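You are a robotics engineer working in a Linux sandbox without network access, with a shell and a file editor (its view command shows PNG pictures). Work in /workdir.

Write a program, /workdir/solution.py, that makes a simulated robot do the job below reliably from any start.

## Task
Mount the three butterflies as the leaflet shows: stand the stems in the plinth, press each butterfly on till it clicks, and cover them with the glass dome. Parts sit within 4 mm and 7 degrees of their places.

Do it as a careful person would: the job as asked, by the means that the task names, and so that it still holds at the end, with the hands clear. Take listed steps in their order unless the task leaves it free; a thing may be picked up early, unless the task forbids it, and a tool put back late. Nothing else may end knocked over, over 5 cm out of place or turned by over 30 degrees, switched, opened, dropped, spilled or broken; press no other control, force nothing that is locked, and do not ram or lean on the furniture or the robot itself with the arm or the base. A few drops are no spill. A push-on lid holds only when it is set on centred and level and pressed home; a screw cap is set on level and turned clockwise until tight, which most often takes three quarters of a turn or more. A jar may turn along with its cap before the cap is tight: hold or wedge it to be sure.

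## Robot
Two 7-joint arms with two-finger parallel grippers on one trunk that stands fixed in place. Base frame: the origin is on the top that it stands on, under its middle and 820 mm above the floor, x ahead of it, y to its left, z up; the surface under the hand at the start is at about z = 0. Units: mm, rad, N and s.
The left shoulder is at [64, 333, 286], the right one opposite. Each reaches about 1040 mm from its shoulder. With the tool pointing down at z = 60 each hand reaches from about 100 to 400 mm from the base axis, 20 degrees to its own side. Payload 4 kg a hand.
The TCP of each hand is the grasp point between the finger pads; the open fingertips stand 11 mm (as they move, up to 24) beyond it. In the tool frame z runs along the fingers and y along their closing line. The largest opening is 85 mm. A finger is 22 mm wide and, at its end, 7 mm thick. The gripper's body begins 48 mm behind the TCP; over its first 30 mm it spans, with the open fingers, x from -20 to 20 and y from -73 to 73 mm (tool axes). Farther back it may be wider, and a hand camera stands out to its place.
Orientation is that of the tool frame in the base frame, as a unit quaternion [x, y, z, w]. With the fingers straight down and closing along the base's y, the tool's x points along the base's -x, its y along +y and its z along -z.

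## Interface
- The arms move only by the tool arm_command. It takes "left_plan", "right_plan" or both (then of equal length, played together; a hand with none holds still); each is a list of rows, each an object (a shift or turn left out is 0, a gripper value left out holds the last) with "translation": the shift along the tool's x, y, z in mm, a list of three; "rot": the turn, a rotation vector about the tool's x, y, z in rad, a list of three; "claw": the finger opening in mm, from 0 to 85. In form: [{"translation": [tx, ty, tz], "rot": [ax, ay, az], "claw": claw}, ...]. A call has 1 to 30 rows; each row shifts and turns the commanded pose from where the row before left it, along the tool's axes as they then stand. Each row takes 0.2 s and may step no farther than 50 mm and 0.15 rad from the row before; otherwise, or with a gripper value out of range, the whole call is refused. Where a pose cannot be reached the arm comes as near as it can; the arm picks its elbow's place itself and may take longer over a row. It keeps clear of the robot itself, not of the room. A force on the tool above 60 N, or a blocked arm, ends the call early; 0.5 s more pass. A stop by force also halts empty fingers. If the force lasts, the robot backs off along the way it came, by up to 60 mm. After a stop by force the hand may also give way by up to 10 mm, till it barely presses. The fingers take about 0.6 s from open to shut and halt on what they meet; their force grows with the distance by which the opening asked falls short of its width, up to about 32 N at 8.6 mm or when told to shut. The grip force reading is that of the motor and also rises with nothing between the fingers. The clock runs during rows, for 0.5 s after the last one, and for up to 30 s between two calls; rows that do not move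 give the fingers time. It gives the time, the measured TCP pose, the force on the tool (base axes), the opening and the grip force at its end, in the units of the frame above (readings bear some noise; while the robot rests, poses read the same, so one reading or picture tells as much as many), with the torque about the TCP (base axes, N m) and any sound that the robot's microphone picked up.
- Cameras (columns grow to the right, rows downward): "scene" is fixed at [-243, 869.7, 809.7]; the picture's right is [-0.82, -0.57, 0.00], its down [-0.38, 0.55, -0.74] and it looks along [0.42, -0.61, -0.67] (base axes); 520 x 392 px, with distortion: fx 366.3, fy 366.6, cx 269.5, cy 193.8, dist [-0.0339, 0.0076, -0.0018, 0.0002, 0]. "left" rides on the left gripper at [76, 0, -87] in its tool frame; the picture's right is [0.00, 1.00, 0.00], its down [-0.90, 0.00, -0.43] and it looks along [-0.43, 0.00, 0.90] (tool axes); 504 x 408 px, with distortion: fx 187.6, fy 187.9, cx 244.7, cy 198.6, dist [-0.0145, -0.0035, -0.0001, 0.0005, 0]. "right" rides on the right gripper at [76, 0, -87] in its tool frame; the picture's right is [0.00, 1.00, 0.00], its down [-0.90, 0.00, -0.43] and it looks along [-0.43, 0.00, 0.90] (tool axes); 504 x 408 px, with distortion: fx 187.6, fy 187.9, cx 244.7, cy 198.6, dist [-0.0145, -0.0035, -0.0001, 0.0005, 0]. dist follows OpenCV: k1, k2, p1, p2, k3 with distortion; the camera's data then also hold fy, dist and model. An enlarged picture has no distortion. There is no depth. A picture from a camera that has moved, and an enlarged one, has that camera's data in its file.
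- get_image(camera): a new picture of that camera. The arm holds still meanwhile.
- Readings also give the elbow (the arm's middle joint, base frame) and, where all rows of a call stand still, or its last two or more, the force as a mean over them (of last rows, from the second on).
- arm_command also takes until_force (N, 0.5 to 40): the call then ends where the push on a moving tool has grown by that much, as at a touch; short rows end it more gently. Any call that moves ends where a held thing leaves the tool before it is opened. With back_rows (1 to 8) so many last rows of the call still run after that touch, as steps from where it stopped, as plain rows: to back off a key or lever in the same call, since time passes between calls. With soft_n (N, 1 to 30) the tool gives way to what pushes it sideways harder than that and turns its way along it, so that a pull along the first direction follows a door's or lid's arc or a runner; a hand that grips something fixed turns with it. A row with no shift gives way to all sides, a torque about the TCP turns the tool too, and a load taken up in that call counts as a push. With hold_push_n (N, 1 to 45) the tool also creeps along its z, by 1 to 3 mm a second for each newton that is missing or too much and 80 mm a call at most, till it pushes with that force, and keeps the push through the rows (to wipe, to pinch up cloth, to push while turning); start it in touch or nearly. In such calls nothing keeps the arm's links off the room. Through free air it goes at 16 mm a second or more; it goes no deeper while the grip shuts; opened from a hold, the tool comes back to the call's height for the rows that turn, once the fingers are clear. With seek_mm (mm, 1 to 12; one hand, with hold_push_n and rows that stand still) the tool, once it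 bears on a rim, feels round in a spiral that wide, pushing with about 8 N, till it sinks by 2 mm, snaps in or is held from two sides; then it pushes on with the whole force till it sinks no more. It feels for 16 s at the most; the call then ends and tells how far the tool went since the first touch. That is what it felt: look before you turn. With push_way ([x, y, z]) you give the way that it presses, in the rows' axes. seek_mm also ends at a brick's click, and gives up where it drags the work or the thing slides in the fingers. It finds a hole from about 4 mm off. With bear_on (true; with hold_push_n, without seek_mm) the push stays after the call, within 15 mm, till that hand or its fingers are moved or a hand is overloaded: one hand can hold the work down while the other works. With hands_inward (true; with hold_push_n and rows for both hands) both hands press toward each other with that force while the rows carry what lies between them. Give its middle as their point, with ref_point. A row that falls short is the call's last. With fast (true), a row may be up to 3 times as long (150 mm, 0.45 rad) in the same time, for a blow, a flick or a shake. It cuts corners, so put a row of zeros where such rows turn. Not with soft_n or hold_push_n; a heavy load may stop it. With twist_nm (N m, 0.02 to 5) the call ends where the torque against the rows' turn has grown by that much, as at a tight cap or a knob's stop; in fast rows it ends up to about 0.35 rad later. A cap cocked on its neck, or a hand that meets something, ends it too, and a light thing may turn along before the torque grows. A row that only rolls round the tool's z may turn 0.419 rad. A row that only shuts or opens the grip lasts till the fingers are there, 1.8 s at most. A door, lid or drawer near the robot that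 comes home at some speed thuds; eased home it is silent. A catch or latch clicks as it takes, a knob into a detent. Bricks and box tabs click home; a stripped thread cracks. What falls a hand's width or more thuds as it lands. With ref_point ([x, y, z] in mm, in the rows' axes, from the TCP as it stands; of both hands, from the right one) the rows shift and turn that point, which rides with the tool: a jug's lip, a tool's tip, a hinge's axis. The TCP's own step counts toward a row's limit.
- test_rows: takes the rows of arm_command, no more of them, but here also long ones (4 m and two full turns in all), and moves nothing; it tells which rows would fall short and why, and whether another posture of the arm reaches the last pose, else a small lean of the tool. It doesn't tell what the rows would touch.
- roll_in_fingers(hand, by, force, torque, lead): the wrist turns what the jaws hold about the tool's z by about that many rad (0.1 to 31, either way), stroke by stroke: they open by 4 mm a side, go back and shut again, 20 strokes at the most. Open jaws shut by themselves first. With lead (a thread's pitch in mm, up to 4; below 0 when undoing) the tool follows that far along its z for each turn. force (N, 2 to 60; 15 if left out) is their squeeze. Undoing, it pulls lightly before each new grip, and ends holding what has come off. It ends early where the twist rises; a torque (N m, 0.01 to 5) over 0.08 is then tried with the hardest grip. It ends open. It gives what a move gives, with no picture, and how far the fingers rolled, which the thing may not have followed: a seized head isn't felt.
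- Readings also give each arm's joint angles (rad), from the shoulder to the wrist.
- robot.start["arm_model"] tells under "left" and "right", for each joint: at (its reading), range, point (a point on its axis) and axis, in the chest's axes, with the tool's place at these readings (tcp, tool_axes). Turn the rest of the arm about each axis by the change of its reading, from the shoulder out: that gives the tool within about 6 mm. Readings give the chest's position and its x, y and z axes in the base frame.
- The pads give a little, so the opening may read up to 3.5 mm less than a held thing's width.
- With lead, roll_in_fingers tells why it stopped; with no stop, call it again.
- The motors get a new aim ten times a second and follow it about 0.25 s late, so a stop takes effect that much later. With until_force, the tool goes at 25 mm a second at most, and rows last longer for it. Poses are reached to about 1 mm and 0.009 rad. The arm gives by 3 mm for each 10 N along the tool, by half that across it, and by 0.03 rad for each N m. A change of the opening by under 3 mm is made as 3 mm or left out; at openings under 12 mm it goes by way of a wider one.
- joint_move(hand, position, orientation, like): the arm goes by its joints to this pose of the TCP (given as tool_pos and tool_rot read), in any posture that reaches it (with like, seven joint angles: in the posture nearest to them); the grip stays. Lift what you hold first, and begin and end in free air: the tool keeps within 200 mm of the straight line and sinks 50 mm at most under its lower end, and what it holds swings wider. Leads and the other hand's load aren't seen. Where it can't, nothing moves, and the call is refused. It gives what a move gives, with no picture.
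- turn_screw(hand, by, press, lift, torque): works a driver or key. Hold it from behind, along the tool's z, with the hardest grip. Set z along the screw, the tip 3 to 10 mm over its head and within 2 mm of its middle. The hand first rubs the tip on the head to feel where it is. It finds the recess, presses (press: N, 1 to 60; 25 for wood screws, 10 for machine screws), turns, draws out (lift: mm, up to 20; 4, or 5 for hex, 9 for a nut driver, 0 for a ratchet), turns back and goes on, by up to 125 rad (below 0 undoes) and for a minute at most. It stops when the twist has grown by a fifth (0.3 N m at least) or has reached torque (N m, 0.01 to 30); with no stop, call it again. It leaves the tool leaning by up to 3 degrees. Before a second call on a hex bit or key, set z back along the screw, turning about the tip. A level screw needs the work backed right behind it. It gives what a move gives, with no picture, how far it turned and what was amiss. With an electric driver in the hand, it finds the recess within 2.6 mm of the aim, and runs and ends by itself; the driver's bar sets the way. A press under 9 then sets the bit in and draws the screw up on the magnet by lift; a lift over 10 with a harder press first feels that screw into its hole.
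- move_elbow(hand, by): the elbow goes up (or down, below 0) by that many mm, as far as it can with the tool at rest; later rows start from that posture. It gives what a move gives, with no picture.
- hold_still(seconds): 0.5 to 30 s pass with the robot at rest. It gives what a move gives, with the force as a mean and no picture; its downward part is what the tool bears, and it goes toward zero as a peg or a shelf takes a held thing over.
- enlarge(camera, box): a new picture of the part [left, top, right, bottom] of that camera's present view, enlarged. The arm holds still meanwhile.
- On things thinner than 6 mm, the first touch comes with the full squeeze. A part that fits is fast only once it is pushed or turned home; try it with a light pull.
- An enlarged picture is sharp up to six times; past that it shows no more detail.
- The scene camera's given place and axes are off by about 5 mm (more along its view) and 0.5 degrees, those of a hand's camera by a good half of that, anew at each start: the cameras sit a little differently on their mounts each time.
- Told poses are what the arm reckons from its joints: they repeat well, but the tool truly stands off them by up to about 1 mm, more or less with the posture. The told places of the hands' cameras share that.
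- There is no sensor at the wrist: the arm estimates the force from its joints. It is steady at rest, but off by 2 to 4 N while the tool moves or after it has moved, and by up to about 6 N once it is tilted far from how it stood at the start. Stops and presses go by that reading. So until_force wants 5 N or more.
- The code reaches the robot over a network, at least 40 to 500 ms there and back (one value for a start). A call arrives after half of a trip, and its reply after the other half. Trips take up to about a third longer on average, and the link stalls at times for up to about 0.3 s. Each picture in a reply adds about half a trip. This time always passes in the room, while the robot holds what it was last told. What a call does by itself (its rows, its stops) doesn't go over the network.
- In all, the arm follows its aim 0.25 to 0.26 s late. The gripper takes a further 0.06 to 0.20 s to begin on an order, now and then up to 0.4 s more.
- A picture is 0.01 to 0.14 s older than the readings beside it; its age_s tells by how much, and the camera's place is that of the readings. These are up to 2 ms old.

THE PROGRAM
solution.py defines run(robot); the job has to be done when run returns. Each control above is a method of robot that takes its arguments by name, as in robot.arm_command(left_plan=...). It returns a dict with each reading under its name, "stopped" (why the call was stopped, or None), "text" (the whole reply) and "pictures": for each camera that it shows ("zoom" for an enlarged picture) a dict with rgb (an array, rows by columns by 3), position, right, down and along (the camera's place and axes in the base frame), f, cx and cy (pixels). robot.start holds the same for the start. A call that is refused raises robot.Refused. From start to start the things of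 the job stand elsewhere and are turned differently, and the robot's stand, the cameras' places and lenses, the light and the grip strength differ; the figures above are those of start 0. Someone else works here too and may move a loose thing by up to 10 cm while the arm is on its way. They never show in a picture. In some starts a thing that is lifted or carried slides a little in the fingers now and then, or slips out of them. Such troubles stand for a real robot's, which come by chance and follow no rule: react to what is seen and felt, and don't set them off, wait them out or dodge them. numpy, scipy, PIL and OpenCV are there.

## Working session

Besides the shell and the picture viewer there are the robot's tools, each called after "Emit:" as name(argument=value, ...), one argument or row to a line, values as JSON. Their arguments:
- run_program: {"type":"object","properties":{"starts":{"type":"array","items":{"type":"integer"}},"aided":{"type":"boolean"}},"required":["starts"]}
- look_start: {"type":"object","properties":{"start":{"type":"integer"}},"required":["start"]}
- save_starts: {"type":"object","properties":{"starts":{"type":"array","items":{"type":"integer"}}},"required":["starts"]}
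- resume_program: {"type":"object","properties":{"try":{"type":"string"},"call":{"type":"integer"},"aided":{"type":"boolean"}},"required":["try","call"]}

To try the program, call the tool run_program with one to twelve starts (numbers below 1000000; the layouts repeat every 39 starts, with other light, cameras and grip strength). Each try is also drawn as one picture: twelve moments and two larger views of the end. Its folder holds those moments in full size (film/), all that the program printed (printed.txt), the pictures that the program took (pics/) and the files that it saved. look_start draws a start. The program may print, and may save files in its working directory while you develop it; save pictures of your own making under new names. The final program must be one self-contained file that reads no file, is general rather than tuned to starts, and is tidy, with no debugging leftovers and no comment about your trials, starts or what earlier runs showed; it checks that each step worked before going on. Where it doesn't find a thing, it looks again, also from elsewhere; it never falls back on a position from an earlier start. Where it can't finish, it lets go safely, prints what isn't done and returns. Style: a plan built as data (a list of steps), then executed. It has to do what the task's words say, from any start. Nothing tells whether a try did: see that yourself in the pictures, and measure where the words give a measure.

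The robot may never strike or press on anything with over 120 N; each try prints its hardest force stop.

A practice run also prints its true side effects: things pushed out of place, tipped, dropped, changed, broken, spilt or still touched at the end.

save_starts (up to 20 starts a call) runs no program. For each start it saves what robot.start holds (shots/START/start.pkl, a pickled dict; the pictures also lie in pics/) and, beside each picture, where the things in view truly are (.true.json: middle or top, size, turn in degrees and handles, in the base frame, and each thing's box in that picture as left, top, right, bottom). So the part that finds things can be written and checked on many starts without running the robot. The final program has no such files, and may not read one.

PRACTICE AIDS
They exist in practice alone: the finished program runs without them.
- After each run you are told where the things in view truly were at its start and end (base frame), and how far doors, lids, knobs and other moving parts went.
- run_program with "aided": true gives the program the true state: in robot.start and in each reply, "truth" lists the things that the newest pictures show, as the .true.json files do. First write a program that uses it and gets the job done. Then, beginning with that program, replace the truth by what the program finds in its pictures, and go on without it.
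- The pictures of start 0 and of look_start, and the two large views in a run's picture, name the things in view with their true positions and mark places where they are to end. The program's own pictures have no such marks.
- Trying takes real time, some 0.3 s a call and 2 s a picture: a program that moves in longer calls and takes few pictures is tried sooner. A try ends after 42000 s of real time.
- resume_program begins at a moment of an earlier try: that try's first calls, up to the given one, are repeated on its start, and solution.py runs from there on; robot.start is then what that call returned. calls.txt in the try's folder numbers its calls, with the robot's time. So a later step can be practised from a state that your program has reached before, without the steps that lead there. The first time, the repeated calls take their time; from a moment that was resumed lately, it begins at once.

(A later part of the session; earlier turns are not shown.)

```bash
cd /workdir && cat src/50_bench.py src/60_survey.py
```

```text
# --------------------------------------------------------------------------------------- bench

IN_FRONT = shift(290, -250, 0)    # where the hands look first, before the board has been seen
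RESTS = {"left": shift(20, 430, 320) @ hanging(0), "right": shift(0, -360, 330) @ hanging(0)}


class Bench:
    """The two hands and the things that are known to stand or lie before them."""

    def __init__(self, robot):
        self.link = Link(robot)
        self.hands = [Hand(self.link, side) for side in SHOULDERS]
        self.things, self.pressed, self.is_calibrated = {}, set(), False
        self.doubts = 1    # reasons to look over the table anew, counted since that last succeeded

    @property
    def board(self):
        return self.things["board"].pose if "board" in self.things else IN_FRONT

    def other(self, hand):
        return self.hands[1 - self.hands.index(hand)]

    def holder(self, name):
        return next((hand for hand in self.hands if hand.load and hand.load.name == name), None)

    def body(self, name):
        return self.holder(name).held if self.holder(name) else self.things[name]

    def ground(self, point):
        """The height of the board or the table under the point."""
        return BOARD_TOP * (np.abs(carry(inv(self.board), point)[0, :2]) < (95, 200)).all()

    def riders(self):
        """The parts that rest on the plinth."""
        return [name for name in STEP_OF if {name, "plinth"} <= set(self.things) and not self.holder(name)
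                and norm((self.things[name].at(0) - self.things["plinth"].at(0))[:2]) < 35]

    def move_plinth(self, pose):
        for name in self.riders():
            self.things[name] = self.things[name].moved(pose @ inv(self.things["plinth"].pose))
        self.things["plinth"] = Body("plinth", pose)

    def scenery(self, *without):
        return [solid for name in self.things if name not in without for solid in self.body(name).solids()]

    def fixtures(self):
        return TABLE_AND_POST + [solid.moved(self.board) for solid in KEEP_OUT]

    def obstacles(self, hand, *without):
        """What the hand has to keep clear of, but for the things or hands named.

        Till the dome is found it may stand anywhere.
        """
        other = self.other(hand)
        solids = self.fixtures() + self.scenery(*without, hand.load and hand.load.name)
        if other.side not in without:
            solids += other.limb()
        if "dome" not in self.things:
            solids.append(box((-400, 400), (-400, 500), (0, TALLEST)).moved(self.board))
        return solids

    def view(self, hand, points=None):
        picture = hand.picture(points)
        blockers = [solid.moved(hand.pose) for solid in gripper(hand.gap)[1:]] + self.other(hand).limb()
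        return View(picture, eye_of(picture) @ hand.mount_error, blockers, hand.doubt)

    def route(self, hand, goal):
        """The shortest free way to the goal, as legs of (pose, extra turns of the wrist); or None."""
        ends, cargo, obstacles = np.array([hand.pose, goal]), hand.cargo(), self.obstacles(hand)
        end_rooms, least_ease = hand.room(ends, cargo, obstacles), min(-0.05, *(hand.ease(ends) - 0.03))

        def fits(poses):
            is_near = norm(poses[:, None, :3, 3] - ends[:, :3, 3], axis=2) < 90
            needed = np.where(is_near, np.minimum(end_rooms - 2, 14), 14).min(1)
            return hand.room(poses, cargo, obstacles) >= needed

        @cache
        def wrist_turns(a, b):
            turns = next((k for k in (0, 1, -1) if hand.ease(line(stops[a], stops[b], 10, k)).min() >= least_ease), None)
            return turns if turns is not None and fits(line(stops[a], stops[b], 10, turns)).all() else None

        middle = ends[:, :3, 3].mean(0)
        stops = np.array([shift(lift * UP) @ backed(end, back) for end in ends
                          for lift, back in product((40, 90, 160, 240, 0), (0, 60, 140)) if lift or back]
                         + [shift(self.board[0, 3] + 50, middle[1] + aside, 340) @ hanging(heading)
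                            for aside, heading in product((-120, 0, 120), (0, 90, 270))] + list(hand.trail))
        stops = np.vstack([ends, stops[(hand.ease(stops) >= least_ease) & fits(stops)]])
        lengths = 40 + norm(stops[:, None, :3, 3] - stops[:, :3, 3], axis=2) + 60 * norm(
            stops[:, None, :3, :3] - stops[:, :3, :3], axis=(2, 3))
        for _ in range(120):
            distances, onward = dijkstra(lengths, indices=1, return_predecessors=True)
            if distances[0] == np.inf:
                break
            path = [0]
            while path[-1] != 1:
                path.append(onward[path[-1]])
            blocked = next(((a, b) for a, b in zip(path, path[1:]) if wrist_turns(a, b) is None), None)
            if blocked is None:
                return [(stops[b], wrist_turns(a, b)) for a, b in zip(path, path[1:])]
            lengths[blocked] = lengths[blocked[::-1]] = np.inf
        return None

    def glance(self, body):
        """Make sure that nobody has moved the thing, if one of the cameras can tell."""
        points = np.vstack([solid.skin(25) for solid in body.shape.solids[:1]])
        points = carry(body.pose, points[points[:, 2] < 11])
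        hand = max(self.hands, key=lambda hand: hand.sees(hand.pose[None], points)[0] * unhidden(
            points, (hand.pose @ hand.mount)[:3, 3], self.other(hand).limb(), 3.0).mean())
        views = [self.view(hand, body.bounds(8))]
        if fit(body, [2.5, 2.5, 1, 1, 1, 2], views, self.scenery(body.name)).is_refuted:
            raise Setback(f"the {body.name} is not where it was")

    def travel(self, hand, goal):
        """Go there by a free way; before going down near the plinth or the dome, look whether they have stayed."""
        if hand.off(goal) < 3:
            return
        legs = self.route(hand, goal)
        if legs is None:
            raise Setback(f"the {hand.side} hand has no free way")
        for name in () if self.doubts else ("plinth", "dome"):
            near = cylinder(170, 0, TALLEST).moved(self.things[name].pose)
            if not self.holder(name) and clearance(goal[None], hand.cargo(), [near])[0] < 0:
                self.glance(self.things[name])
        for pose, extra_turns in legs:
            hand.trail.append(hand.pose)
            hand.move(pose, 25.0 if hand.load else 35.0, extra_turns)

    def stand_by(self, *hands, posts=RESTS):
        """Send hands to their posts, higher with the dome, and open those that are empty."""
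        goals = {hand: self.board @ shift(0, 0, 80 * (self.holder("dome") is hand)) @ posts[hand.side] for hand in hands}
        if len(hands) > 1 and self.route(hands[0], goals[hands[0]]) is None:
            hands = hands[::-1]
        for hand in hands:
            self.travel(hand, goals[hand])
            if not hand.load and hand.gap < OPEN - 3:
                hand.grip(OPEN)

    def watch(self, hand, points, subjects, earlier, moves):
        """Bring the hand's camera to where it sees the points well, from another side than the earlier eyes.

        It leaves the other hand room for these moves.
        """
        centre, other = points.mean(0), self.other(hand).limb()
        screens = [replace(solid, is_clear=False) for solid in self.scenery(*subjects)] + other
        obstacles = self.obstacles(hand) + [solid.moved(shift(move)) for move in moves for solid in other]
        poses, merits = [], []
        for bearing, slope, distance in product(range(0, 360, 20), (22, 38), (180, 250, 330)):
            eye = (shift(centre) @ turn("z", bearing) @ turn("y", -slope))[:3] @ (distance, 0, 0, 1)
            spread = min([norm(np.cross(unit(np.cross(UP, eye - centre)), unit(np.cross(UP, was - centre))))
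                          for was in earlier], default=1.0)
            merit = 4 * unhidden(points, eye, screens, 2.0).mean() + 2 * min(spread, 0.9) - distance / 300
            for lean, heading in product((0, 20, 40), range(0, 360, 45)):
                attitude = turn("z", bearing) @ turn("y", lean) @ hanging(heading)
                poses.append(shift(eye - (attitude @ hand.mount)[:3, 3]) @ attitude)
                merits.append(merit - lean / 200)
        poses = np.array(poses)
        centred = unit(carry(inv(poses @ hand.mount), points))[..., 2].mean(1)
        merits += 4 * hand.sees(poses, points) + 0.5 * centred - np.array([hand.off(pose) for pose in poses]) / 900
        merits[hand.ease(poses) < 0.1] = -np.inf
        for batch in np.split(np.argsort(-merits)[:600], 20):
            for pose in poses[batch][hand.is_free(poses[batch], hand.cargo(), obstacles)]:
                if self.route(hand, pose) is not None:
                    return self.travel(hand, pose)
        raise Setback(f"the {hand.side} hand finds no place to watch from")


# -------------------------------------------------------------------------------------- survey

# Places to look from, in the board's frame; each further survey uses the next pair.
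LOOKOUTS = [{"left": shift(35, 210, 313) @ hanging(180), "right": shift(49, -200, 313) @ hanging(0)},
            {"left": shift(-30, 170, 290) @ hanging(0), "right": shift(20, -130, 290) @ hanging(270)},
            {"left": shift(40, 300, 280) @ hanging(270), "right": shift(0, -40, 300) @ hanging(0)}]


def looseness(body, scale=1.0):
    """How far the thing may be off (the spread for a fit), and the pivot for that."""
    if body.name in ("board", "plinth"):
        return np.r_[2 * scale, 2 * scale, 0.3, 0, 0, 1.5 * scale], body.pose
    if tilt(body.pose) > 30:
        return scale * np.array([2, 2, 2, 6, 6, 6]), body.pose @ shift(0, 0, 22)
    lean = 1.5 if body.name == "dome" else 2.0
    return scale * np.array([1.5, 1.5, 1.2, lean, lean, 5 * (body.name in BUTTERFLIES)]), body.pose


def refit(bench, body, views, scale=1.0, without=()):
    spread, pivot = looseness(body, scale)
    return fit(body, spread, views, bench.scenery(body.name, *without), pivot)


def close_ups(bench, body):
    return [bench.view(hand, body.bounds(8)) for hand in bench.hands]


def stances(name, is_lying):
    """The ways the thing may stand or lie, on the origin."""
    if name == "dome":
        leans = [turn("z", heading) @ turn("y", 6) for heading in range(0, 360, 45)]
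        return [shift(0, 0, 6) @ lean for lean in [np.eye(4), *leans]]
    if not is_lying:
        height = {"board": 0, "plinth": BOARD_TOP}.get(name, 10)
        yaws = range(0, 180, 30) if name in BUTTERFLIES else (0, -3, 3) if name == "board" else [0]
        return [shift(0, 0, height) @ turn("z", yaw) for yaw in yaws]
    headings = np.linspace(0, 360, int(SHAPES[name].length * 0.6), endpoint=False)
    return [shift(0, 0, 12) @ turn("z", heading) @ turn("y", 90) @ shift(0, 0, -22) for heading in headings]


def guesses(bench, missing, tiles):
    """Batches of poses to try while things are missing: rack and pegs, the plinth, then what scans find."""
    if missing[0] in STEMS:
        seats, searches, step = RACK_HOLES, list(product((False, True), missing)), 1.6
    elif missing[0] in BUTTERFLIES:
        seats, searches, step = PEGS, list(product((True, False), missing[-1:])), 1.6
    else:
        seats, searches, step = [], [(False, missing[0])], 3.0
    yield [Body(missing[-1], bench.board @ shift(seat)) for seat in seats]
    if bench.doubts > 1:
        yield [Body(name, STEP_OF[name].seat(bench).pose @ turn("z", yaw))
               for name in missing if name in STEP_OF and STEP_OF[name].base in bench.things
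               for yaw in (range(0, 180, 20) if name in BUTTERFLIES else [0])]
    for is_lying, name in searches:
        if name in missing:
            yield [body for view, area in tiles
                   for body in scan(name, stances(name, is_lying), view, area, step)[:5]]


def is_plausible(bench, body):
    """It is in its seat, or else it rests on something low and is not inside another thing."""
    is_small = body.name in {**STEMS, **BUTTERFLIES}
    is_inside = is_small and any(solid.distance(body.at(26)) < 3 * (name in STEP_OF)
                                 for name in bench.things if name != "dome" for solid in bench.body(name).solids())
    is_seated = body.name in STEP_OF and STEP_OF[body.name].would_seat(bench, body)
    return is_seated or -7 < body.bounds()[:, 2].min() < 40 and not is_inside


def find(bench, names, tiles):
    """Find the loose things of one kind: where they were last seen, or else anywhere in the tiles."""
    views, missing, tints = [view for view, _ in tiles], [], {}
    for name in (name for name in names if not bench.holder(name) and name not in bench.riders()):
        if name in bench.things:
            result = refit(bench, bench.things[name], close_ups(bench, bench.things[name]), 1.5)
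            bench.things[name] = result.body
        if name not in bench.things or result.quality < SURE:
            bench.things.pop(name, None)
            missing.append(name)
    sought = list(missing)
    for batch in guesses(bench, missing, tiles) if missing else ():
        fits = [refit(bench, body, views, 2.0) for body in batch if is_plausible(bench, body)]
        for rough in sorted(fits, key=lambda result: -result.quality)[:6]:
            if missing and rough.quality > ROUGH and is_plausible(bench, rough.body):
                near = close_ups(bench, Body(missing[0], rough.body.pose))
                rivals = missing if names is STEMS else missing[:1]
                result = max((refit(bench, Body(name, rough.body.pose), near) for name in rivals),
                             key=lambda result: result.evidence)
                if result.quality > SURE and result.seen.sum() > 0.6 and is_plausible(bench, result.body):
                    bench.things[result.body.name] = result.body
                    missing.remove(result.body.name)
                    if names is BUTTERFLIES:
                        tints[result.body.name] = tint(result.body, near)
    if tints:
        name_by_colour(bench, tints, sought)
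    if missing:
        raise Setback("cannot find the " + " and the ".join(name for name in sought if name not in bench.things))


def name_by_colour(bench, tints, names):
    """Share the names out among newly found butterflies so that their colours fit best."""
    def likeness(choice):
        hues = np.radians([BUTTERFLIES[name] for name in choice])
        return dot(np.c_[np.cos(hues), np.sin(hues)], np.array(list(tints.values()))).sum()

    poses = [bench.things.pop(name).pose for name in tints]
    for name, pose in zip(max(permutations(names, len(tints)), key=likeness), poses):
        bench.things[name] = Body(name, pose)


def fit_plinth(bench, pose, views, scale=1.0):
    """Fit the plinth from that pose on, taking along what rests on it."""
    filled = [step.spot[:2] for step in PLAN if step.part in STEMS and step.is_seated(bench)]
    plinth, scenery = Body("plinth", pose, plinth_shape(filled)), bench.scenery("plinth", *bench.riders())
    for name in bench.riders():
        scenery += bench.things[name].moved(pose @ inv(bench.things["plinth"].pose)).solids()
    return fit(plinth, looseness(plinth, scale)[0], views, scenery)


def find_plinth(bench, tiles):
    """Try where it was last seen and then what scans find, with each way that its holes may lie."""
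    scans = (body for view, area in tiles for body in scan("plinth", stances("plinth", False), view, area, 3.0)[:3])
    for guess in chain([bench.things["plinth"]] if "plinth" in bench.things else [], scans):
        views = close_ups(bench, guess)
        rough = fit_plinth(bench, shift(*guess.at(0)[:2], bench.ground(guess.at(0))), views, 2.0)
        if rough.quality > ROUGH - 0.05:
            result = max((fit_plinth(bench, shift(rough.body.at(0)) @ turn("z", yaw), views, 1.5)
                          for yaw in range(-56, 57, 8)), key=lambda result: result.evidence)
            if result.quality > SURE:
                return bench.move_plinth(result.body.pose)
    raise Setback("cannot find the plinth")


def register(bench, views):
    """Find the plinth in the views, and shift the views till they agree on where it is."""
    result = fit_plinth(bench, bench.things["plinth"].pose, views)
    if result.quality < SURE:
        raise Setback("the plinth is not where it was")
    bench.move_plinth(result.body.pose)
    for view, slip in zip(views, result.slips):
        view.eye, view.doubt = view.eye @ twist(slip), 0.1


def fit_seated(bench, name, views):
    """Measure how a stem, or the butterfly on it, leans about their hole."""
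    step = STEP_OF[name]
    body = bench.things[name] if step.clicks else step.place(bench)
    spread = [0.6, 0.6, 1.2, 2, 2, 5] if step.clicks else [0.4, 0.4, 0.7, 2.5, 2.5, 0]
    pivot = body.pose @ shift(0, 0, FELT_TOP - HOLE_DEPTH / 2 - step.spot[2])
    return fit(body, spread, views, bench.scenery(name), pivot)


def review(bench, views):
    """Measure what rests on the plinth and forget what has plainly gone; tells what was seen well."""
    register(bench, views)
    seen = []
    for name in reversed(bench.riders()):
        is_seated = name != "dome" and STEP_OF[name].is_seated(bench)
        result = fit_seated(bench, name, views) if is_seated else refit(bench, bench.things[name], views, 1.3)
        if result.quality > SURE:
            bench.things[name] = result.body
            seen.append(name)
        elif result.is_refuted and not STEP_OF[name].is_capped(bench):
            del bench.things[name]
    return seen


def calibrate(bench, hand):
    """Learn how the camera sits on the hand, from the plinth seen with the wrist turned both ways."""
    plinth, views = bench.things["plinth"], []
    side = np.sign(hand.shoulder[1])
    for offset, turns in (((45, 130 * side, 290), (-80, 80)), ((45, 70 * side, 220), (80, -80))):
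        spot = plinth.at(0) + offset
        outward = np.degrees(np.arctan2(*(spot - hand.shoulder)[1::-1]))
        for angle in turns:
            pose = shift(spot) @ hanging(outward + angle)
            if hand.is_free(pose[None], hand.cargo(), bench.obstacles(hand))[0]:
                bench.travel(hand, pose)
                views.append(bench.view(hand, plinth.bounds(5)))
                views[-1].doubt = 0.4
    result = fit(plinth, looseness(plinth, 1.5)[0], views, bench.scenery("plinth"), None, [2, 2, 3, 0.3, 0.3, 0.3])
    if len(views) < 2 or result.shares.min() < SURE:
        raise Setback(f"the {hand.side} camera could not be calibrated")
    bench.move_plinth(result.body.pose)
    hand.mount_error, hand.doubt = hand.mount_error @ twist(result.slips.mean(0)), 0.8


def survey(bench):
    """Look over the table with both hands, from other places and more widely each time that it fails."""
    def strip(front, back, right, left):
        return carry(bench.board, np.array(list(product((front, back), (right, left), (0, 50))), float))

    posts = LOOKOUTS[(bench.doubts - 1) % len(LOOKOUTS)]
    bench.stand_by(*bench.hands, posts=posts)
    whole = [(bench.view(hand), strip(-200, 160, -300, 400)) for hand in bench.hands]
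    find(bench, ["board"], whole)
    find_plinth(bench, whole)
    if bench.riders():
        points = np.vstack([bench.things[name].bounds(5) for name in ("plinth", *bench.riders())])
        review(bench, [bench.view(hand, points) for hand in bench.hands])
    find(bench, ["dome"], whole)
    if not bench.is_calibrated:
        for hand in bench.hands:
            bench.stand_by(bench.other(hand))
            calibrate(bench, hand)
        bench.is_calibrated = True
        bench.stand_by(*bench.hands, posts=posts)
        for name in ("board", "dome"):
            find(bench, [name], whole)
    areas = [strip(-135, 140, y, y + 270) for y in (-235, 15)]
    if bench.doubts > 1:
        areas = [strip(-200, 150, y, y + 270) for y in (-340, -90, 160)]
    tiles = [(bench.view(hand, area), area) for hand in bench.hands for area in areas]
    for names in (BUTTERFLIES, STEMS):
        find(bench, names, tiles)
    bench.doubts = 0
```

```bash
cd /workdir && cat src/70_handling.py src/80_mounting.py
```

```text
# ------------------------------------------------------------------------------------ handling

PLAY = 10.0    # how much wider than a part the fingers open round it, where there is room


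@dataclass
class Grips:
    """Ways to hold a part: the tool's poses in its frame, the drawback of each, and the fingers' gaps."""
    poses: np.ndarray
    costs: np.ndarray
    width: float
    opening: float


def top_grips(name):
    """From above, with the tool leaning across its closing line; a butterfly is held by its faces."""
    leans = np.arange(-40, 41, 10)
    if name in STEMS:
        floor, width = max(34, STEMS[name] - 22), 6.0
    elif name in BUTTERFLIES:
        floor, width = 16, 4.8
    else:
        floor, width, leans = 161, 24.0, np.arange(-20, 21, 10)
    poses = [shift(0, 0, floor + 6 * np.tan(np.radians(abs(lean)))) @ hanging(90, lean)
             @ shift(0, 0, -fingertip(width)) for lean in leans]
    return Grips(np.array(poses), (leans / 20) ** 2, width, width + PLAY)


def grips_across(width, rolls, ways):
    """Grips across the axis.  A way gives the height on the axis, the tool's pitch toward the part's top,
    the spot on the fingertips' edge that goes there, how far that spot passes the axis, and a cost."""
    poses, costs = [], []
    for (height, pitch, spot, depth, cost), roll, flip in product(ways, rolls, (0, 180)):
        poses.append(shift(0, 0, height) @ turn("z", roll) @ shift(depth, 0, 0) @ turn("y", 90 + pitch)
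                     @ shift(spot, 0, -fingertip(width)) @ turn("z", flip))
        costs.append(cost + np.hypot(roll, pitch) / 15)
    return Grips(np.array(poses), np.array(costs), width, width + 6.5)


def side_grips(name):
    """For a part that lies: across a stem's collar, a butterfly's socket, or the tips of its wings.

    A square grip leaves the top free for the other hand; one with a finger's corner only serves to move it.
    """
    middle, spot, rolls = (26.5, 8, [0]) if name in STEMS else (6, 5.5, range(-24, 25, 8))
    square = [(middle, pitch, spot, 3, 0) for pitch in range(-25, 6, 5)]
    corner = [(middle - 2 * (pitch < 0), pitch, 9 * np.sign(pitch), 3, 10) for pitch in (-40, -32, -25, 10, 20, 30, 40)]
    families = [grips_across(12.6, rolls, square + corner)]
    if name in BUTTERFLIES:
        ways = [(41, pitch, spot, depth, 18 - 2 * depth) for pitch in range(-40, 41, 5) for depth in (2, 3, 4.5)
                for spot in {8 * np.sign(pitch), 0}]
        families.append(grips_across(44.0, (-8, -4, 0, 4, 8), ways))
    return families


def present_grip(hand):
    return Grips(inv(hand.load.pose)[None], np.zeros(1), hand.gap, hand.gap + PLAY)


def reach(bench, hand, place, grips, lift, *without):
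    """For each grip, the best tool pose that has the part at that place, and its merit (-inf for none)."""
    yaws = np.array([turn("z", yaw) for yaw in np.arange(0, 360, place.shape.symmetry)])
    poses = (place.pose @ yaws @ grips.poses[:, None]).reshape(-1, 4, 4)
    solids = gripper(grips.opening)
    obstacles = bench.obstacles(hand, place.name, bench.other(hand).side, *without)
    merits, free = np.full(len(poses), -np.inf), poses[:, 2, 2] < -0.6
    for test, most, weight in ((poses, 8, 1.0), (backed(poses, 20), AMPLE, 0.3), (backed(poses), AMPLE, 0.1),
                               (shift(lift * UP) @ poses, AMPLE, 0.1)):
        free &= hand.ease(test) > 0
        room = np.zeros(len(poses))
        if free.any():
            room[free] = np.minimum(hand.room(test[free], solids, obstacles), most)
        free &= room > 0.8
        merits = np.where(free, np.maximum(merits, 0) + weight * room, -np.inf)
    merits += 6 * np.minimum(hand.ease(poses), 0.5) + 0.5 * poses[:, :3, 0] @ hand.pose[:3, 0]
    merits = merits.reshape(len(grips.poses), -1) - grips.costs[:, None]
    return merits.max(1), poses.reshape(*merits.shape, 4, 4)[np.arange(len(merits)), merits.argmax(1)]


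def take(bench, hand, body, pose, grips):
    """Go near the tool pose, look where the part now is, and shut the fingers on it."""
    grip = inv(body.pose) @ pose
    hand.grip(grips.opening)
    bench.travel(hand, backed(pose))
    views = close_ups(bench, body)
    views[bench.hands.index(hand)].doubt = 0.3
    spread, pivot = looseness(body, 1.3)
    if not bench.holder(body.name) and tilt(body.pose) < 30:
        spread[2] = 0.4
    result = fit(body, spread, views, bench.scenery(body.name), pivot)
    if result.quality < SURE - 0.05:
        raise Setback(f"the {body.name} is not where it was")
    pose = result.body.pose @ grip
    hand.move(backed(pose, 35), 10.0)
    if hand.move(pose, 4.0, until_force=10):
        if hand.off(pose) > 4:
            raise Setback(f"the fingers met something on their way to the {body.name}")
        hand.move(backed(hand.pose, 1.0))
    else:
        hand.home_in(pose, 1.2)
    hand.grip(0)
    if not -3.5 < hand.gap - grips.width < 3:
        hand.grip(grips.opening)
        raise Setback(f"the fingers did not get hold of the {body.name}")
    giver, hand.load = bench.holder(body.name), Body(body.name, inv(grip))
    if giver:
        let_go(bench, giver)


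def let_go(bench, hand):
    bench.things[hand.load.name], hand.load = hand.held, None
    hand.grip(min(hand.gap + PLAY + 0.5, OPEN))
    hand.move(backed(hand.pose), 10.0)


def hand_over(bench, giver, worths):
    """Pass a part that is held from the side to the other hand, if that can be done.

    worths rates the top grips of that hand.
    """
    taker, name = bench.other(giver), giver.load.name
    grips, side = top_grips(name), np.sign(giver.shoulder[1])
    poses = np.array([shift(x, y, 260) @ turn("z", bearing) @ turn("x", -side * lean) @ hanging(heading)
                      for x, y, bearing, lean, heading
                      in product((330, 400), (0, -100), (-30, 0, 30), (30, 45, 60), range(0, 360, 30))])
    poses = poses[giver.is_free(poses, giver.cargo(), bench.obstacles(giver, taker.side))]
    poses = poses[giver.ease(backed(poses)) > 0]
    choices = []
    for (grip, worth), yaw in product(zip(grips.poses, worths), np.arange(0, 360, max(SHAPES[name].symmetry, 45))):
        link = giver.load.pose @ turn("z", yaw) @ grip
        room = clearance(np.array([backed(link, back) for back in (0, 25, 50)]), gripper(grips.opening),
                         gripper(giver.gap) + gripper(giver.gap + PLAY)).min()
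        ease = np.min([giver.ease(poses), taker.ease(poses @ link), taker.ease(backed(poses @ link))], axis=0)
        apart = norm(giver.posture(poses)[0][:, None] - taker.posture(poses @ link)[0][:, :, None], axis=3).min((1, 2))
        fine = (room > 1) & (ease > 0.1) & (apart > 2 * ARM_RADIUS + AMPLE)
        choices += [(worth + 2 * min(room, 5) + 10 * spare, pose, link) for pose, spare in zip(poses[fine], ease[fine])]
    bench.stand_by(taker)
    for _, pose, link in sorted(choices, key=lambda choice: -choice[0])[:50]:
        obstacles = bench.obstacles(taker, name, giver.side)
        if taker.is_free((pose @ link)[None], gripper(OPEN), obstacles)[0] and bench.route(giver, pose):
            bench.travel(giver, pose)
            take(bench, taker, giver.held, giver.pose @ link, grips)
            return True
    return False


def free_places(bench, name):
    """Level places to put the part down, the roomiest ones near the plinth first; upright, then lying."""
    others = [bench.body(other).at(0) for other in bench.things if other not in (name, "board")]
    points = carry(bench.board, np.array(list(product(range(-140, 71, 35), range(-175, 316, 35), [0]))))
    points = sorted(points, key=lambda point: norm(point - bench.things["plinth"].at(0)) / 5
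                    - min(150, *(norm(point - other) for other in others)))
    size = 56 if name == "dome" else 25
    spots = [shift(*point[:2], bench.ground(point) + 3) for point in points
             if len({bench.ground(point + size * way) for way in np.vstack([np.eye(3), -np.eye(3)])}) == 1]
    lying = [shift(0, 0, 7) @ turn("z", heading) @ turn("y", 95) @ shift(0, 0, -15) for heading in range(0, 360, 45)]
    places = np.array([spot @ stance for stances in ([np.eye(4)], lying * (name != "dome"))
                       for spot, stance in product(spots, stances)])
    room = clearance(shift(15 * UP) @ places, SHAPES[name].solids, bench.fixtures() + bench.scenery(name))
    return [Body(name, place) for place in places[room > 14]]


def put_down(bench, hand, is_handy=lambda place: True):
    """Put the load down on a free place, one that is handy if there is any."""
    bench.stand_by(bench.other(hand))
    tries = ((place, *reach(bench, hand, place, present_grip(hand), 30)) for place in free_places(bench, hand.load.name))
    options = list(islice(((place, pose) for place, (merit,), (pose,) in tries if merit > -np.inf), 40))
    for test, (place, pose) in product((is_handy, lambda place: True), options):
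        if test(place) and bench.route(hand, shift(25 * UP) @ pose):
            bench.travel(hand, shift(25 * UP) @ pose)
            hand.move(shift(-9 * UP) @ pose, 2.0, until_force=7)
            return let_go(bench, hand)
    raise Setback(f"there is no place to put the {hand.load.name} down")


# ------------------------------------------------------------------------------------ mounting

HANDY = 8.0    # the merit from which on a way to pick a part up is a good one


def tool_for(hand, place, height=0.0):
    """The tool pose that has the load that high over the place."""
    return nearest_like(place, hand.held).pose @ shift(height * UP) @ inv(hand.load.pose)


def worths(bench, hand, step, *without):
    """How well the hand could mount the part in each of its top grips: 0 at best, -25 for not at all."""
    merits, _ = reach(bench, hand, step.place(bench), top_grips(step.part), step.hovers[0], *without)
    return np.maximum(merits / 2 - 10, -25)


def best_pick(bench, step, body, *without):
    """The merit, hand, tool pose and kind of grip of the best way to pick the part up for mounting."""
    is_lying, choices = tilt(body.pose) > 45 and body.name != "dome", []
    for hand in bench.hands:
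        worth = worths(bench, bench.other(hand) if is_lying else hand, step, *without)
        for grips in side_grips(body.name) if is_lying else [top_grips(body.name)]:
            merits, poses = reach(bench, hand, body, grips, step.hovers[0], *without)
            merits += max(worth.max(), -5) if is_lying else worth
            choices.append((merits.max(), hand, poses[merits.argmax()], grips))
    return max(choices, key=lambda choice: choice[0])


def pick(bench, step):
    """Take hold of the step's part; the dome is put aside first if it is in the way."""
    body = bench.things[step.part]
    merit, hand, pose, grips = best_pick(bench, step, body)
    if merit < HANDY and body.name != "dome" and best_pick(bench, step, body, "dome")[0] > merit + 4:
        put_aside(bench, pick_up(bench, STEP_OF["dome"]))
        merit, hand, pose, grips = best_pick(bench, step, body)
    if merit == -np.inf:
        raise Setback(f"neither hand can get at the {body.name}")
    bench.stand_by(bench.other(hand))
    take(bench, hand, body, pose, grips)
    return hand


def pick_up(bench, step):
    hand = pick(bench, step)
    hand.move(shift(step.hovers[0] * UP) @ hand.pose, 6.0)
    return hand


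def put_aside(bench, hand):
    """Put the load where it is easy to pick up again, and see how it has settled."""
    name = hand.load.name
    put_down(bench, hand, lambda place: best_pick(bench, STEP_OF[name], place)[0] > HANDY)
    result = refit(bench, bench.things[name], close_ups(bench, bench.things[name]), 2.0)
    if result.quality < SURE:
        raise Setback(f"the {name} has not stayed where it was put")
    bench.things[name] = result.body


def fetch(bench, step):
    """Bring the part over its place, changing hands or grip till it is held in a way that fits there."""
    for _ in range(6):
        hand = bench.holder(step.part) or pick_up(bench, step)
        (merit,), (pose,) = reach(bench, hand, step.place(bench), present_grip(hand), step.hovers[0])
        if merit > -np.inf:
            bench.stand_by(bench.other(hand))
            hover = (step.seat(bench).pose @ shift(step.hovers[0] * UP) @ inv(step.place(bench).pose)) @ pose
            bench.travel(hand, hover)
            return hand
        is_held_from_the_side = hand.load.pose[2, 2] > -0.7
        if not (is_held_from_the_side and hand_over(bench, hand, worths(bench, bench.other(hand), step))):
            put_aside(bench, hand)
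    raise Setback(f"no grip on the {step.part} fits its place")


def display(bench, step):
    """Points all over the plinth, what stands on it, and the step's part."""
    names = ["plinth", step.part] + [earlier.part for earlier in PLAN[:PLAN.index(step)]]
    return np.vstack([bench.body(name).bounds(5) for name in names])


def gauge(bench, hand, step):
    """Measure the held part and its base, in its hand's camera and from two sides with the other's.

    Tells whether the part was seen in the fingers.
    """
    watcher, held, seat = bench.other(hand), hand.held, step.seat(bench)
    size = held.shape.solids[0].half[0]
    mating = [cylinder(size, 0, 14).moved(held.pose), cylinder(size, step.depth - 8, step.depth + 1).moved(seat.pose)]
    points, views = np.vstack([solid.skin(max(size, 7)) for solid in mating]), []
    down, back = seat.at(0) - held.at(0), -STAND_OFF * hand.pose[:3, 2]
    for _ in range(2):
        bench.watch(watcher, points, (step.part, step.base, "plinth"), [view.eye[:3, 3] for view in views],
                    (down / 2, down, down + back))
        views.append(bench.view(watcher, display(bench, step)))
    views.append(bench.view(hand, display(bench, step)))
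    register(bench, views)
    if step.base in STEMS:
        result = fit_seated(bench, step.base, views)
        if result.quality < SURE:
            raise Setback(f"the {step.base} is not in its hole")
        bench.things[step.base] = result.body
    for scale in (1, 3):
        pivot = hand.pose @ shift(0, 0, fingertip(hand.gap) - 8)
        result = fit(hand.held, [2 * scale, 1, 2 * scale, 1.5, 3 * scale, 2], views, bench.scenery(step.part), pivot)
        if result.quality > SURE:
            hand.load = result.body.moved(inv(hand.pose))
            return True
    return False


def slide_home(bench, hand, step):
    """Lower the part along its seat's axis; tells whether it went in."""
    seat = step.seat(bench)
    hand.home_in(tool_for(hand, seat, step.depth + 3))
    for force in (7, 11):
        hand.move(tool_for(hand, seat, -4), 2.0, until_force=force)
        height = (inv(seat.pose) @ hand.held.pose)[2, 3]
        if height < 2.5:
            return True
    return False


def insert(bench, hand, step):
    for height in step.hovers + 3 * step.hovers[-1:]:
        for _ in range(3):
            hand.home_in(tool_for(hand, step.seat(bench), height), 1.5)
            if not gauge(bench, hand, step):
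                back_away(bench)
                if hand.load:
                    put_aside(bench, hand)
                raise Setback(f"the {step.part} is not seen in the fingers")
            if hand.off(tool_for(hand, step.seat(bench), height)) < 5:
                break
        if height != step.hovers[-1]:
            hand.home_in(tool_for(hand, step.seat(bench), height), 1.0)
        elif slide_home(bench, hand, step):
            return
        else:
            hand.move(shift(step.depth * UP) @ hand.pose, 5.0)
    raise Setback(f"the {step.part} does not slide into place")


def straighten(bench, hand, step):
    """Bring a held butterfly upright over its stem's hole, at the height that it has."""
    goal = tool_for(hand, step.place(bench))
    goal[2, 3] += hand.held.at(0)[2] - step.place(bench).at(0)[2]
    hand.home_in(goal, 0.8)


def press(hand, has_clicked):
    """Push down ever harder till the click, along the way the arm gives so that it does not drift.

    Tells whether the part is home: it has clicked, or it bears more than a click takes.
    """
    way = hand.pose[:3, :3].T @ -UP * (1, 1, 2)
    start, idle, pushes, is_home = hand.pose, hand.reading("wrist_force")[2], 0, has_clicked()
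    while not is_home and pushes < 22:
        hand.command([{"translation": way.tolist()}])
        pushes, is_home = pushes + 1, has_clicked() or hand.reading("wrist_force")[2] - idle > 48
    sunk = (inv(start) @ hand.pose)[:3, 3] @ way / (way @ way)
    hand.command(2 * [{"translation": (way * min(sunk - pushes, 0) / 2).tolist()}])
    return is_home


def inspect(bench, step):
    """Look at all that is mounted, and make sure of this step and of those before it."""
    if step.part not in review(bench, [bench.view(hand, display(bench, step)) for hand in bench.hands]):
        raise Setback(f"the {step.part} is not seen in its place")
    for earlier in PLAN[:PLAN.index(step) + 1]:
        if not earlier.is_done(bench):
            raise Setback(f"the {earlier.part} does not sit right")


def mount(bench, step):
    for hand in bench.hands:
        if hand.load and hand.load.name != step.part:
            put_aside(bench, hand)
    is_on_stem = step.clicks and step.is_seated(bench)
    hand, heard = pick(bench, step) if is_on_stem else fetch(bench, step), len(bench.link.sounds)

    def has_clicked():
        return any(word in sound for sound in bench.link.sounds[heard:] for word in ("snap", "click"))

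    if not is_on_stem:
        bench.pressed.discard(step.part)
        insert(bench, hand, step)
    try:
        if is_on_stem:
            gauge(bench, hand, step)
        if step.clicks:
            straighten(bench, hand, step)
            if step.part in bench.pressed or press(hand, has_clicked):
                bench.pressed.add(step.part)
            straighten(bench, hand, step)
    finally:
        let_go(bench, hand)
    inspect(bench, step)
    bench.stand_by(bench.other(hand))


# ------------------------------------------------------------------------------------- running

PATIENCE = 14    # setbacks before the job is given up


def rise(bench, hand):
    """Lift the hand straight up over all that stands on the table, as far as the arm and its room allow."""
    lowest = min(solid.skin(50)[:, 2].min() for solid in (solid.moved(hand.pose) for solid in hand.cargo()))
    way = line(hand.pose, shift(max(TALLEST + AMPLE - lowest, 0) * UP) @ hand.pose)
    overhead = [SHELF.moved(bench.board), *bench.other(hand).limb()]
    count = np.cumprod((hand.ease(way) > -0.1) & (hand.room(way, hand.cargo(), overhead) > 5)).sum()
    if count:
        hand.move(way[count - 1], 10.0)


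def back_away(bench):
    """After a setback: forget a load that has gone, and draw the hands out of the work, an empty one first."""
    for hand in bench.hands:
        if hand.gap < 1.5:
            hand.load = None
    for hand in sorted(bench.hands, key=lambda hand: hand.load is not None):
        with suppress(Setback):
            if not hand.load and hand.room(hand.pose[None], hand.cargo(), bench.scenery())[0] < AMPLE:
                hand.move(backed(hand.pose), 10.0)
            rise(bench, hand)
            bench.stand_by(hand)


def run(robot):
    bench = Bench(robot)
    for _ in range(PATIENCE):
        try:
            survey(bench)
            for step in PLAN:
                if not step.is_done(bench):
                    mount(bench, step)
            break
        except Setback as setback:
            print("Setback:", setback)
            bench.doubts += 1
            back_away(bench)
    for hand in bench.hands:
        with suppress(Setback):
            if hand.load:
                put_down(bench, hand)
    with suppress(Setback):
        bench.stand_by(*bench.hands)
    undone = [step.part for step in PLAN if not step.is_done(bench)]
    print("Not mounted: " + ", ".join(undone) if undone else "The butterflies are mounted and covered.")
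```

```bash
cd /workdir && ls && cat build.sh dev_log.py rep.py sh.sh lg.py ed.py && ls tries 2>/dev/null | tail -30
```

```text
__pycache__
build.sh
dev_collect0.py
dev_collect1.py
dev_log.py
dev_steps.py
dev_survey.py
dv.py
ed.py
err13.pkl
k.py
lg.py
lib0.py
m.png
m2.png
mock.py
mont.py
o1.txt
o2.txt
pics
rect.py
rep.py
runs
sh.sh
shots
solution.py
src
src_v1
start0
t1.py
t10.py
t11.py
t12.py
t13.py
t14.py
t15.py
t16.py
t17.py
t18.py
t19.py
t2.py
t20.py
t21.py
t22.py
t3.py
t4.py
t5.py
t6.py
t7.py
t8.py
t9.py
tab.py
#!/bin/sh
# build.sh [dev]
cd /workdir
if [ "$1" = dev ]; then cat src/[1-8]*.py dev_log.py > solution.py; else cat src/[1-8]*.py > solution.py; fi
python3 -m py_compile solution.py && wc -l solution.py


# ---- dev logging
import pickle, time, builtins
LOG=[]; MOV=[]; DEV={'pad':3500,'n':0,'t0':time.process_time()}
def _sol(S): return [(s.frame,s.half,s.is_round,s.is_clear) for s in S]
def desc(b):
    return f"{b.name} {np.round(b.pose[:3,3],1)} tilt {tilt(b.pose):.1f} yaw {np.degrees(np.arctan2(-b.pose[0,1],b.pose[1,1])):.1f}"
np.set_printoptions(precision=2,suppress=True,linewidth=200)
_call=Link.call
def call(self,control,**k):
    was=dict(self.readings); r=_call(self,control,**k); DEV['calls']=DEV.get('calls',0)+1; DEV['link']=self
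    if control=='enlarge': r['pictures']['zoom']['id']=DEV['n']; DEV['n']+=1
    if control=='arm_command':
        h='left' if 'left_plan' in k else 'right'
        rows=k[h+'_plan']
        if len(rows)==1 and 'rot' in rows[0]: MOV.append((h,Rotation.from_quat(was[h+'_tool_rot']).apply(rows[0]['translation']),np.subtract(r[h+'_tool_pos'],was[h+'_tool_pos']),DEV['calls']))
        print(f"  #{DEV['calls']} {h[0]} rows {len(k[h+'_plan'])} {({a:b for a,b in k.items() if 'plan' not in a and a!='push_way'}) or ''} {r[h+'_tool_pos']} F{r[h+'_wrist_force']} gap {r[h+'_finger_gap']} q7 {r.get(h+'_joint angles',[0])[-1]}",(r.get('stopped') or '')[:160],r.get('heard') or '')
    return r
Link.call=call
_vi=View.__init__
def vi(self,picture,*a,**k): _vi(self,picture,*a,**k); self.id=picture.get('id')
View.__init__=vi
_fit=fit
def fit(body,spread,views,scenery=(),pivot=None,mount_spread=None):
    import sys
    eyes=[v.eye for v in views]
    F=_fit(body,spread,views,scenery,pivot,mount_spread)
    fr=sys._getframe(1); tags=[]
    while fr and len(tags)<3:
        if not fr.f_code.co_name.startswith('<') and fr.f_code.co_name not in('refit','fit_plinth','fit_seated'): tags.append(fr.f_code.co_name)
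        fr=fr.f_back
    tr=[t for t in DEV['link'].readings.get('truth') or [] if all(w in t['name'] for w in body.name.split()) and 'size' in t]
    e=''
    if tr: e=f" err {np.round(F.body.at(F.body.shape.length/2)-tr[0]['centre'],1)} tilt {tr[0]['tilt']}"
    if F.quality>.3 and tags[0]!='find_plinth' or F.quality>.65 or 'find' not in tags[0]: print(f"F{len(LOG)} {tags[0]} {desc(F.body)} q {F.quality:.2f} sh {F.shares} seen {F.seen} pics {[v.id for v in views]} moved {norm(F.body.at(22)-body.at(22)):.1f}{e}")
    LOG.append(dict(tag=tags,name=body.name,pose0=body.pose,spread=spread,pivot=pivot,mount=mount_spread,scenery=_sol(scenery),views=[(v.id,e,v.doubt,_sol(v.blockers)) for v,e in zip(views,eyes)],pose=F.body.pose,shares=F.shares,seen=F.seen,slips=F.slips,quality=F.quality,truth=tr[0] if tr else None,call=DEV['calls']))
    return F
_run=run
def run(robot):
    try: _run(robot)
    finally:
        pickle.dump(LOG,open('log.pkl','wb')); pickle.dump(MOV,open('mov.pkl','wb'))
        print('cpu',round(time.process_time()-DEV['t0']),'pics',DEV['n'])
        print('\n'*DEV.get('pad',0),end='')
PATIENCE=7
"""rep.py run-prefix: setbacks, weakest fits, largest errors"""
import sys,glob,pickle,re,numpy as np
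from collections import defaultdict
np.set_printoptions(precision=1,suppress=True)
for d in sorted(sum((glob.glob(f'/workdir/runs/{a}*') for a in sys.argv[1:]),[])):
    T=[l for l in open(d+'/printed.txt').read().split('\n') if l]
    print(d.split('/')[-1],'|',' | '.join(f'[{i+1}] '+l[:150] for i,l in enumerate(T) if not re.match(r'  #|F\d',l)))
    try: L=pickle.load(open(d+'/log.pkl','rb'))
    except Exception: continue
    W=defaultdict(lambda:(9,0))
    for k,e in enumerate(L):
        if 'find' not in e['tag'][0] and e['seen'].sum()>.3:
            key=e['tag'][0]+':'+e['name'].split()[0]; W[key]=min(W[key],(e['quality'],k))
    print('    weak:',', '.join(f'{a} {q:.2f} F{k}' for a,(q,k) in sorted(W.items(),key=lambda x:x[1]) if q<.56))
#!/bin/sh
# sh.sh run from to : the log without travel calls
grep -v -e '^\.\.\.' -e '^$' runs/$1*/printed.txt | sed -n "${2:-1},${3:-9999}p" | sed 's/stopped in row \([0-9]*\) ([a-z]* hand): the force on the tool changed by as much as was asked.*/TOUCH \1/; s/ butterfly//; s/ q7 [-0-9.]*//; s/  */ /g; s/{.until_force.: \([0-9]*\)}/uf\1/' | cut -c1-200
from dv import *
import os
class Log:
    def __init__(s,d):
        s.d=d if os.path.isdir(d) else glob.glob(f'/workdir/runs/{d}*')[0]
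        s.L=pickle.load(open(s.d+'/log.pkl','rb')); s.files=sorted(glob.glob(s.d+'/pics/*zoom*.png'))
    def sol(s,S): return [Solid(*x) for x in S]
    def view(s,spec,raw=False):
        i,eye,doubt,bl=spec; v=vload(s.files[i],doubt); v.blockers=s.sol(bl); v.id=i
        v.raw=v.eye
        if not raw: v.eye=eye
        return v
    def views(s,k,raw=False): return [s.view(x,raw) for x in s.L[k]['views']]
    def body(s,k,key='pose'): return Body(s.L[k]['name'],s.L[k][key])
    def ims(s,k,sc=2,crop=True,key='pose',extra=()):
        e=s.L[k]
        return [draw(v,[s.body(k,key)]+[s.body(j) for j in extra],sl,sc,s.sol(e['scenery']),crop) for v,sl in zip(s.views(k),e['slips'])]
if __name__=='__main__':
    g=Log(sys.argv[1]); sc=float(sys.argv[2]); ims=[]
    for k in sys.argv[3:]:
        ims+=g.ims(int(k.rstrip('f')),sc,not k.endswith('f'))
    sheet(ims)
def sub(f,a,b):
    s=open('/workdir/src/'+f).read(); assert s.count(a)==1,(f,s.count(a),a); open('/workdir/src/'+f,'w').write(s.replace(a,b))
```

```bash
cd /workdir && cat mock.py t12.py; nproc; free -g
```

```text
"""kinematic mock: planning only"""
import sys,json,pickle,glob,time,traceback
G={}
exec(compile(''.join(open(f).read() for f in sorted(glob.glob('/workdir/src/[1-8]*.py'))),'/workdir/solution.py','exec'),G)
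globals().update({k:v for k,v in G.items() if not k.startswith('__')})
np.set_printoptions(precision=1,suppress=True,linewidth=200)
def truth(s,rng):
    T={}
    for c in ['scene','left','right']:
        for t in json.load(open(f'/workdir/shots/{s}/pics/000_{c}.true.json'))['things']: T[t['name']]=t
    out={}
    for n in SHAPES:
        t=[t for k,t in T.items() if all(w in k for w in n.split()) and 'foot_top_z' in t and n not in('board','plinth')]
        if not t: continue
        t=t[0]; c=np.array(t['centre'],float); L=SHAPES[n].length
        if t['tilt']>45: out[n]=Body(n,shift(c)@turn('z',t['yaw']+90+180)@turn('y',t['tilt'])@shift(0,0,-L/2))
        else: out[n]=Body(n,shift(c[0],c[1],t['foot_top_z'][0])@turn('z',t['yaw']+90))
        if t['tilt']>45:
            z=out[n].at(6)[2]; 
    p=out['long stem'].at(0)
    by=round((p[1]-47)/50)*50; bx=[x for x in (275,325) if min(abs(p[0]-x-h[0]) for h in RACK_HOLES)<2][0]
    out['board']=Body('board',shift(bx,by,0)); out['plinth']=Body('plinth',shift(bx,by-56,8))
    return out
class Robot:
    class Refused(Exception): pass
    def __init__(s,k):
        s.start=pickle.load(open(f'/workdir/shots/{k}/start.pkl','rb')); s.r=dict(s.start); s.rows=0; s.calls=0; s.worst=(99,); s.ease=9
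    def arm_command(s,until_force=None,**k):
        s.calls+=1
        for h in s.bench.hands:
            P=h.pose; Ps=[P]
            for row in k.get(h.side+'_plan',[]):
                s.rows+=1
                t=np.array(row.get('translation',[0,0,0.])); r=np.array(row.get('rot',[0,0,0.]))
                assert norm(t)<=50 and norm(r)<=.15
                P=P@shift(t)@spin(r); Ps.append(P)
                if 'claw' in row: s.r[h.side+'_finger_gap']=row['claw'] or (h.gap-PLAY if min(abs(h.gap-w) for w in (16,14.8,34))<.01 else h.gap-6.5)
            s.r[h.side+'_tool_pos']=P[:3,3]; s.r[h.side+'_tool_rot']=Rotation.from_matrix(P[:3,:3]).as_quat()
            if len(Ps)>1: s.r[h.side+'_elbow']=h.posture(P[None])[0][0,0]; s.ease=min(s.ease,h.ease(np.array(Ps)).min())
        return dict(s.r,stopped=None)
def trial(k,T=None,verbose=False):
    rng=np.random.default_rng(k); T=T or truth(k%1000,rng); R=Robot(k%1000%40); notes=[]
    def survey(bench):
        R.bench=bench
        for n,b in T.items(): bench.things.setdefault(n,b)
        bench.stand_by(*bench.hands,posts=LOOKOUTS[(bench.doubts-1)%3]); bench.doubts=0
    G['survey']=survey
    class V:
        def __init__(s,h): s.eye=h.pose@h.mount
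    Bench.view=lambda s,h,p=None:V(h)
    G['fit']=lambda body,spread,views,*a:Fit(body,np.ones(len(views)),np.ones(len(views)),np.zeros((len(views),6)))
    def slide(bench,hand,step): hand.move(tool_for(hand,step.seat(bench)),5.); return True
    G['slide_home']=slide
    G['press']=lambda hand,c:True
    def wrap(n,f):
        def g(*a,**kw):
            if n=='take': notes.append(f"{a[1].side[0]}:{a[2].name.split()[0]}({tilt(a[3]@turn('x',180)):.0f}{'w' if a[4].width>40 else ''})")
            elif n=='put_down':
                notes.append(n); name=a[1].load.name; f(*a,**kw); a[0].things[name]=a[0].things[name].moved(shift(0,0,6)); return
            else: notes.append(n)
            return f(*a,**kw)
        G[n]=g
    for n in ('take','hand_over','put_down'): wrap(n,globals()[n])
    G['print']=lambda *a:notes.append('['+' '.join(map(str,a))+']')
    G['PATIENCE']=2
    t=time.process_time()
    try: G['run'](R)
    except Exception: traceback.print_exc()
    print(k,T['board'].at(0)[:2],' '.join(notes).replace('[The butterflies are mounted and covered.]','OK'),f'calls {R.calls} rows {R.rows} ease {R.ease:.2f} cpu {time.process_time()-t:.0f}',flush=True)
if __name__=='__main__':
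    for k in sys.argv[1:]: trial(int(k))
from mock import *
_r=Bench.route
def route(s,hand,goal):
    L=_r(s,hand,goal)
    if L is None and sys._getframe(1).f_code.co_name=='travel':
        print('NO ROUTE',hand.side,sys._getframe(2).f_code.co_name,sys._getframe(3).f_code.co_name); o=s.other(hand)
        print(hand.pose[:3].T.ravel(),'\n',goal[:3].T.ravel(),'\n other',o.pose[:3].T.ravel())
        ob=s.obstacles(hand); ends=np.array([hand.pose,goal]); print(hand.room(ends,hand.cargo(),ob),hand.ease(ends))
    return L
Bench.route=route
for k in sys.argv[1:]: trial(int(k))
2
               total        used        free      shared  buff/cache   available
Mem:               3           0           3           0           0           3
Swap:              0           0           0
```

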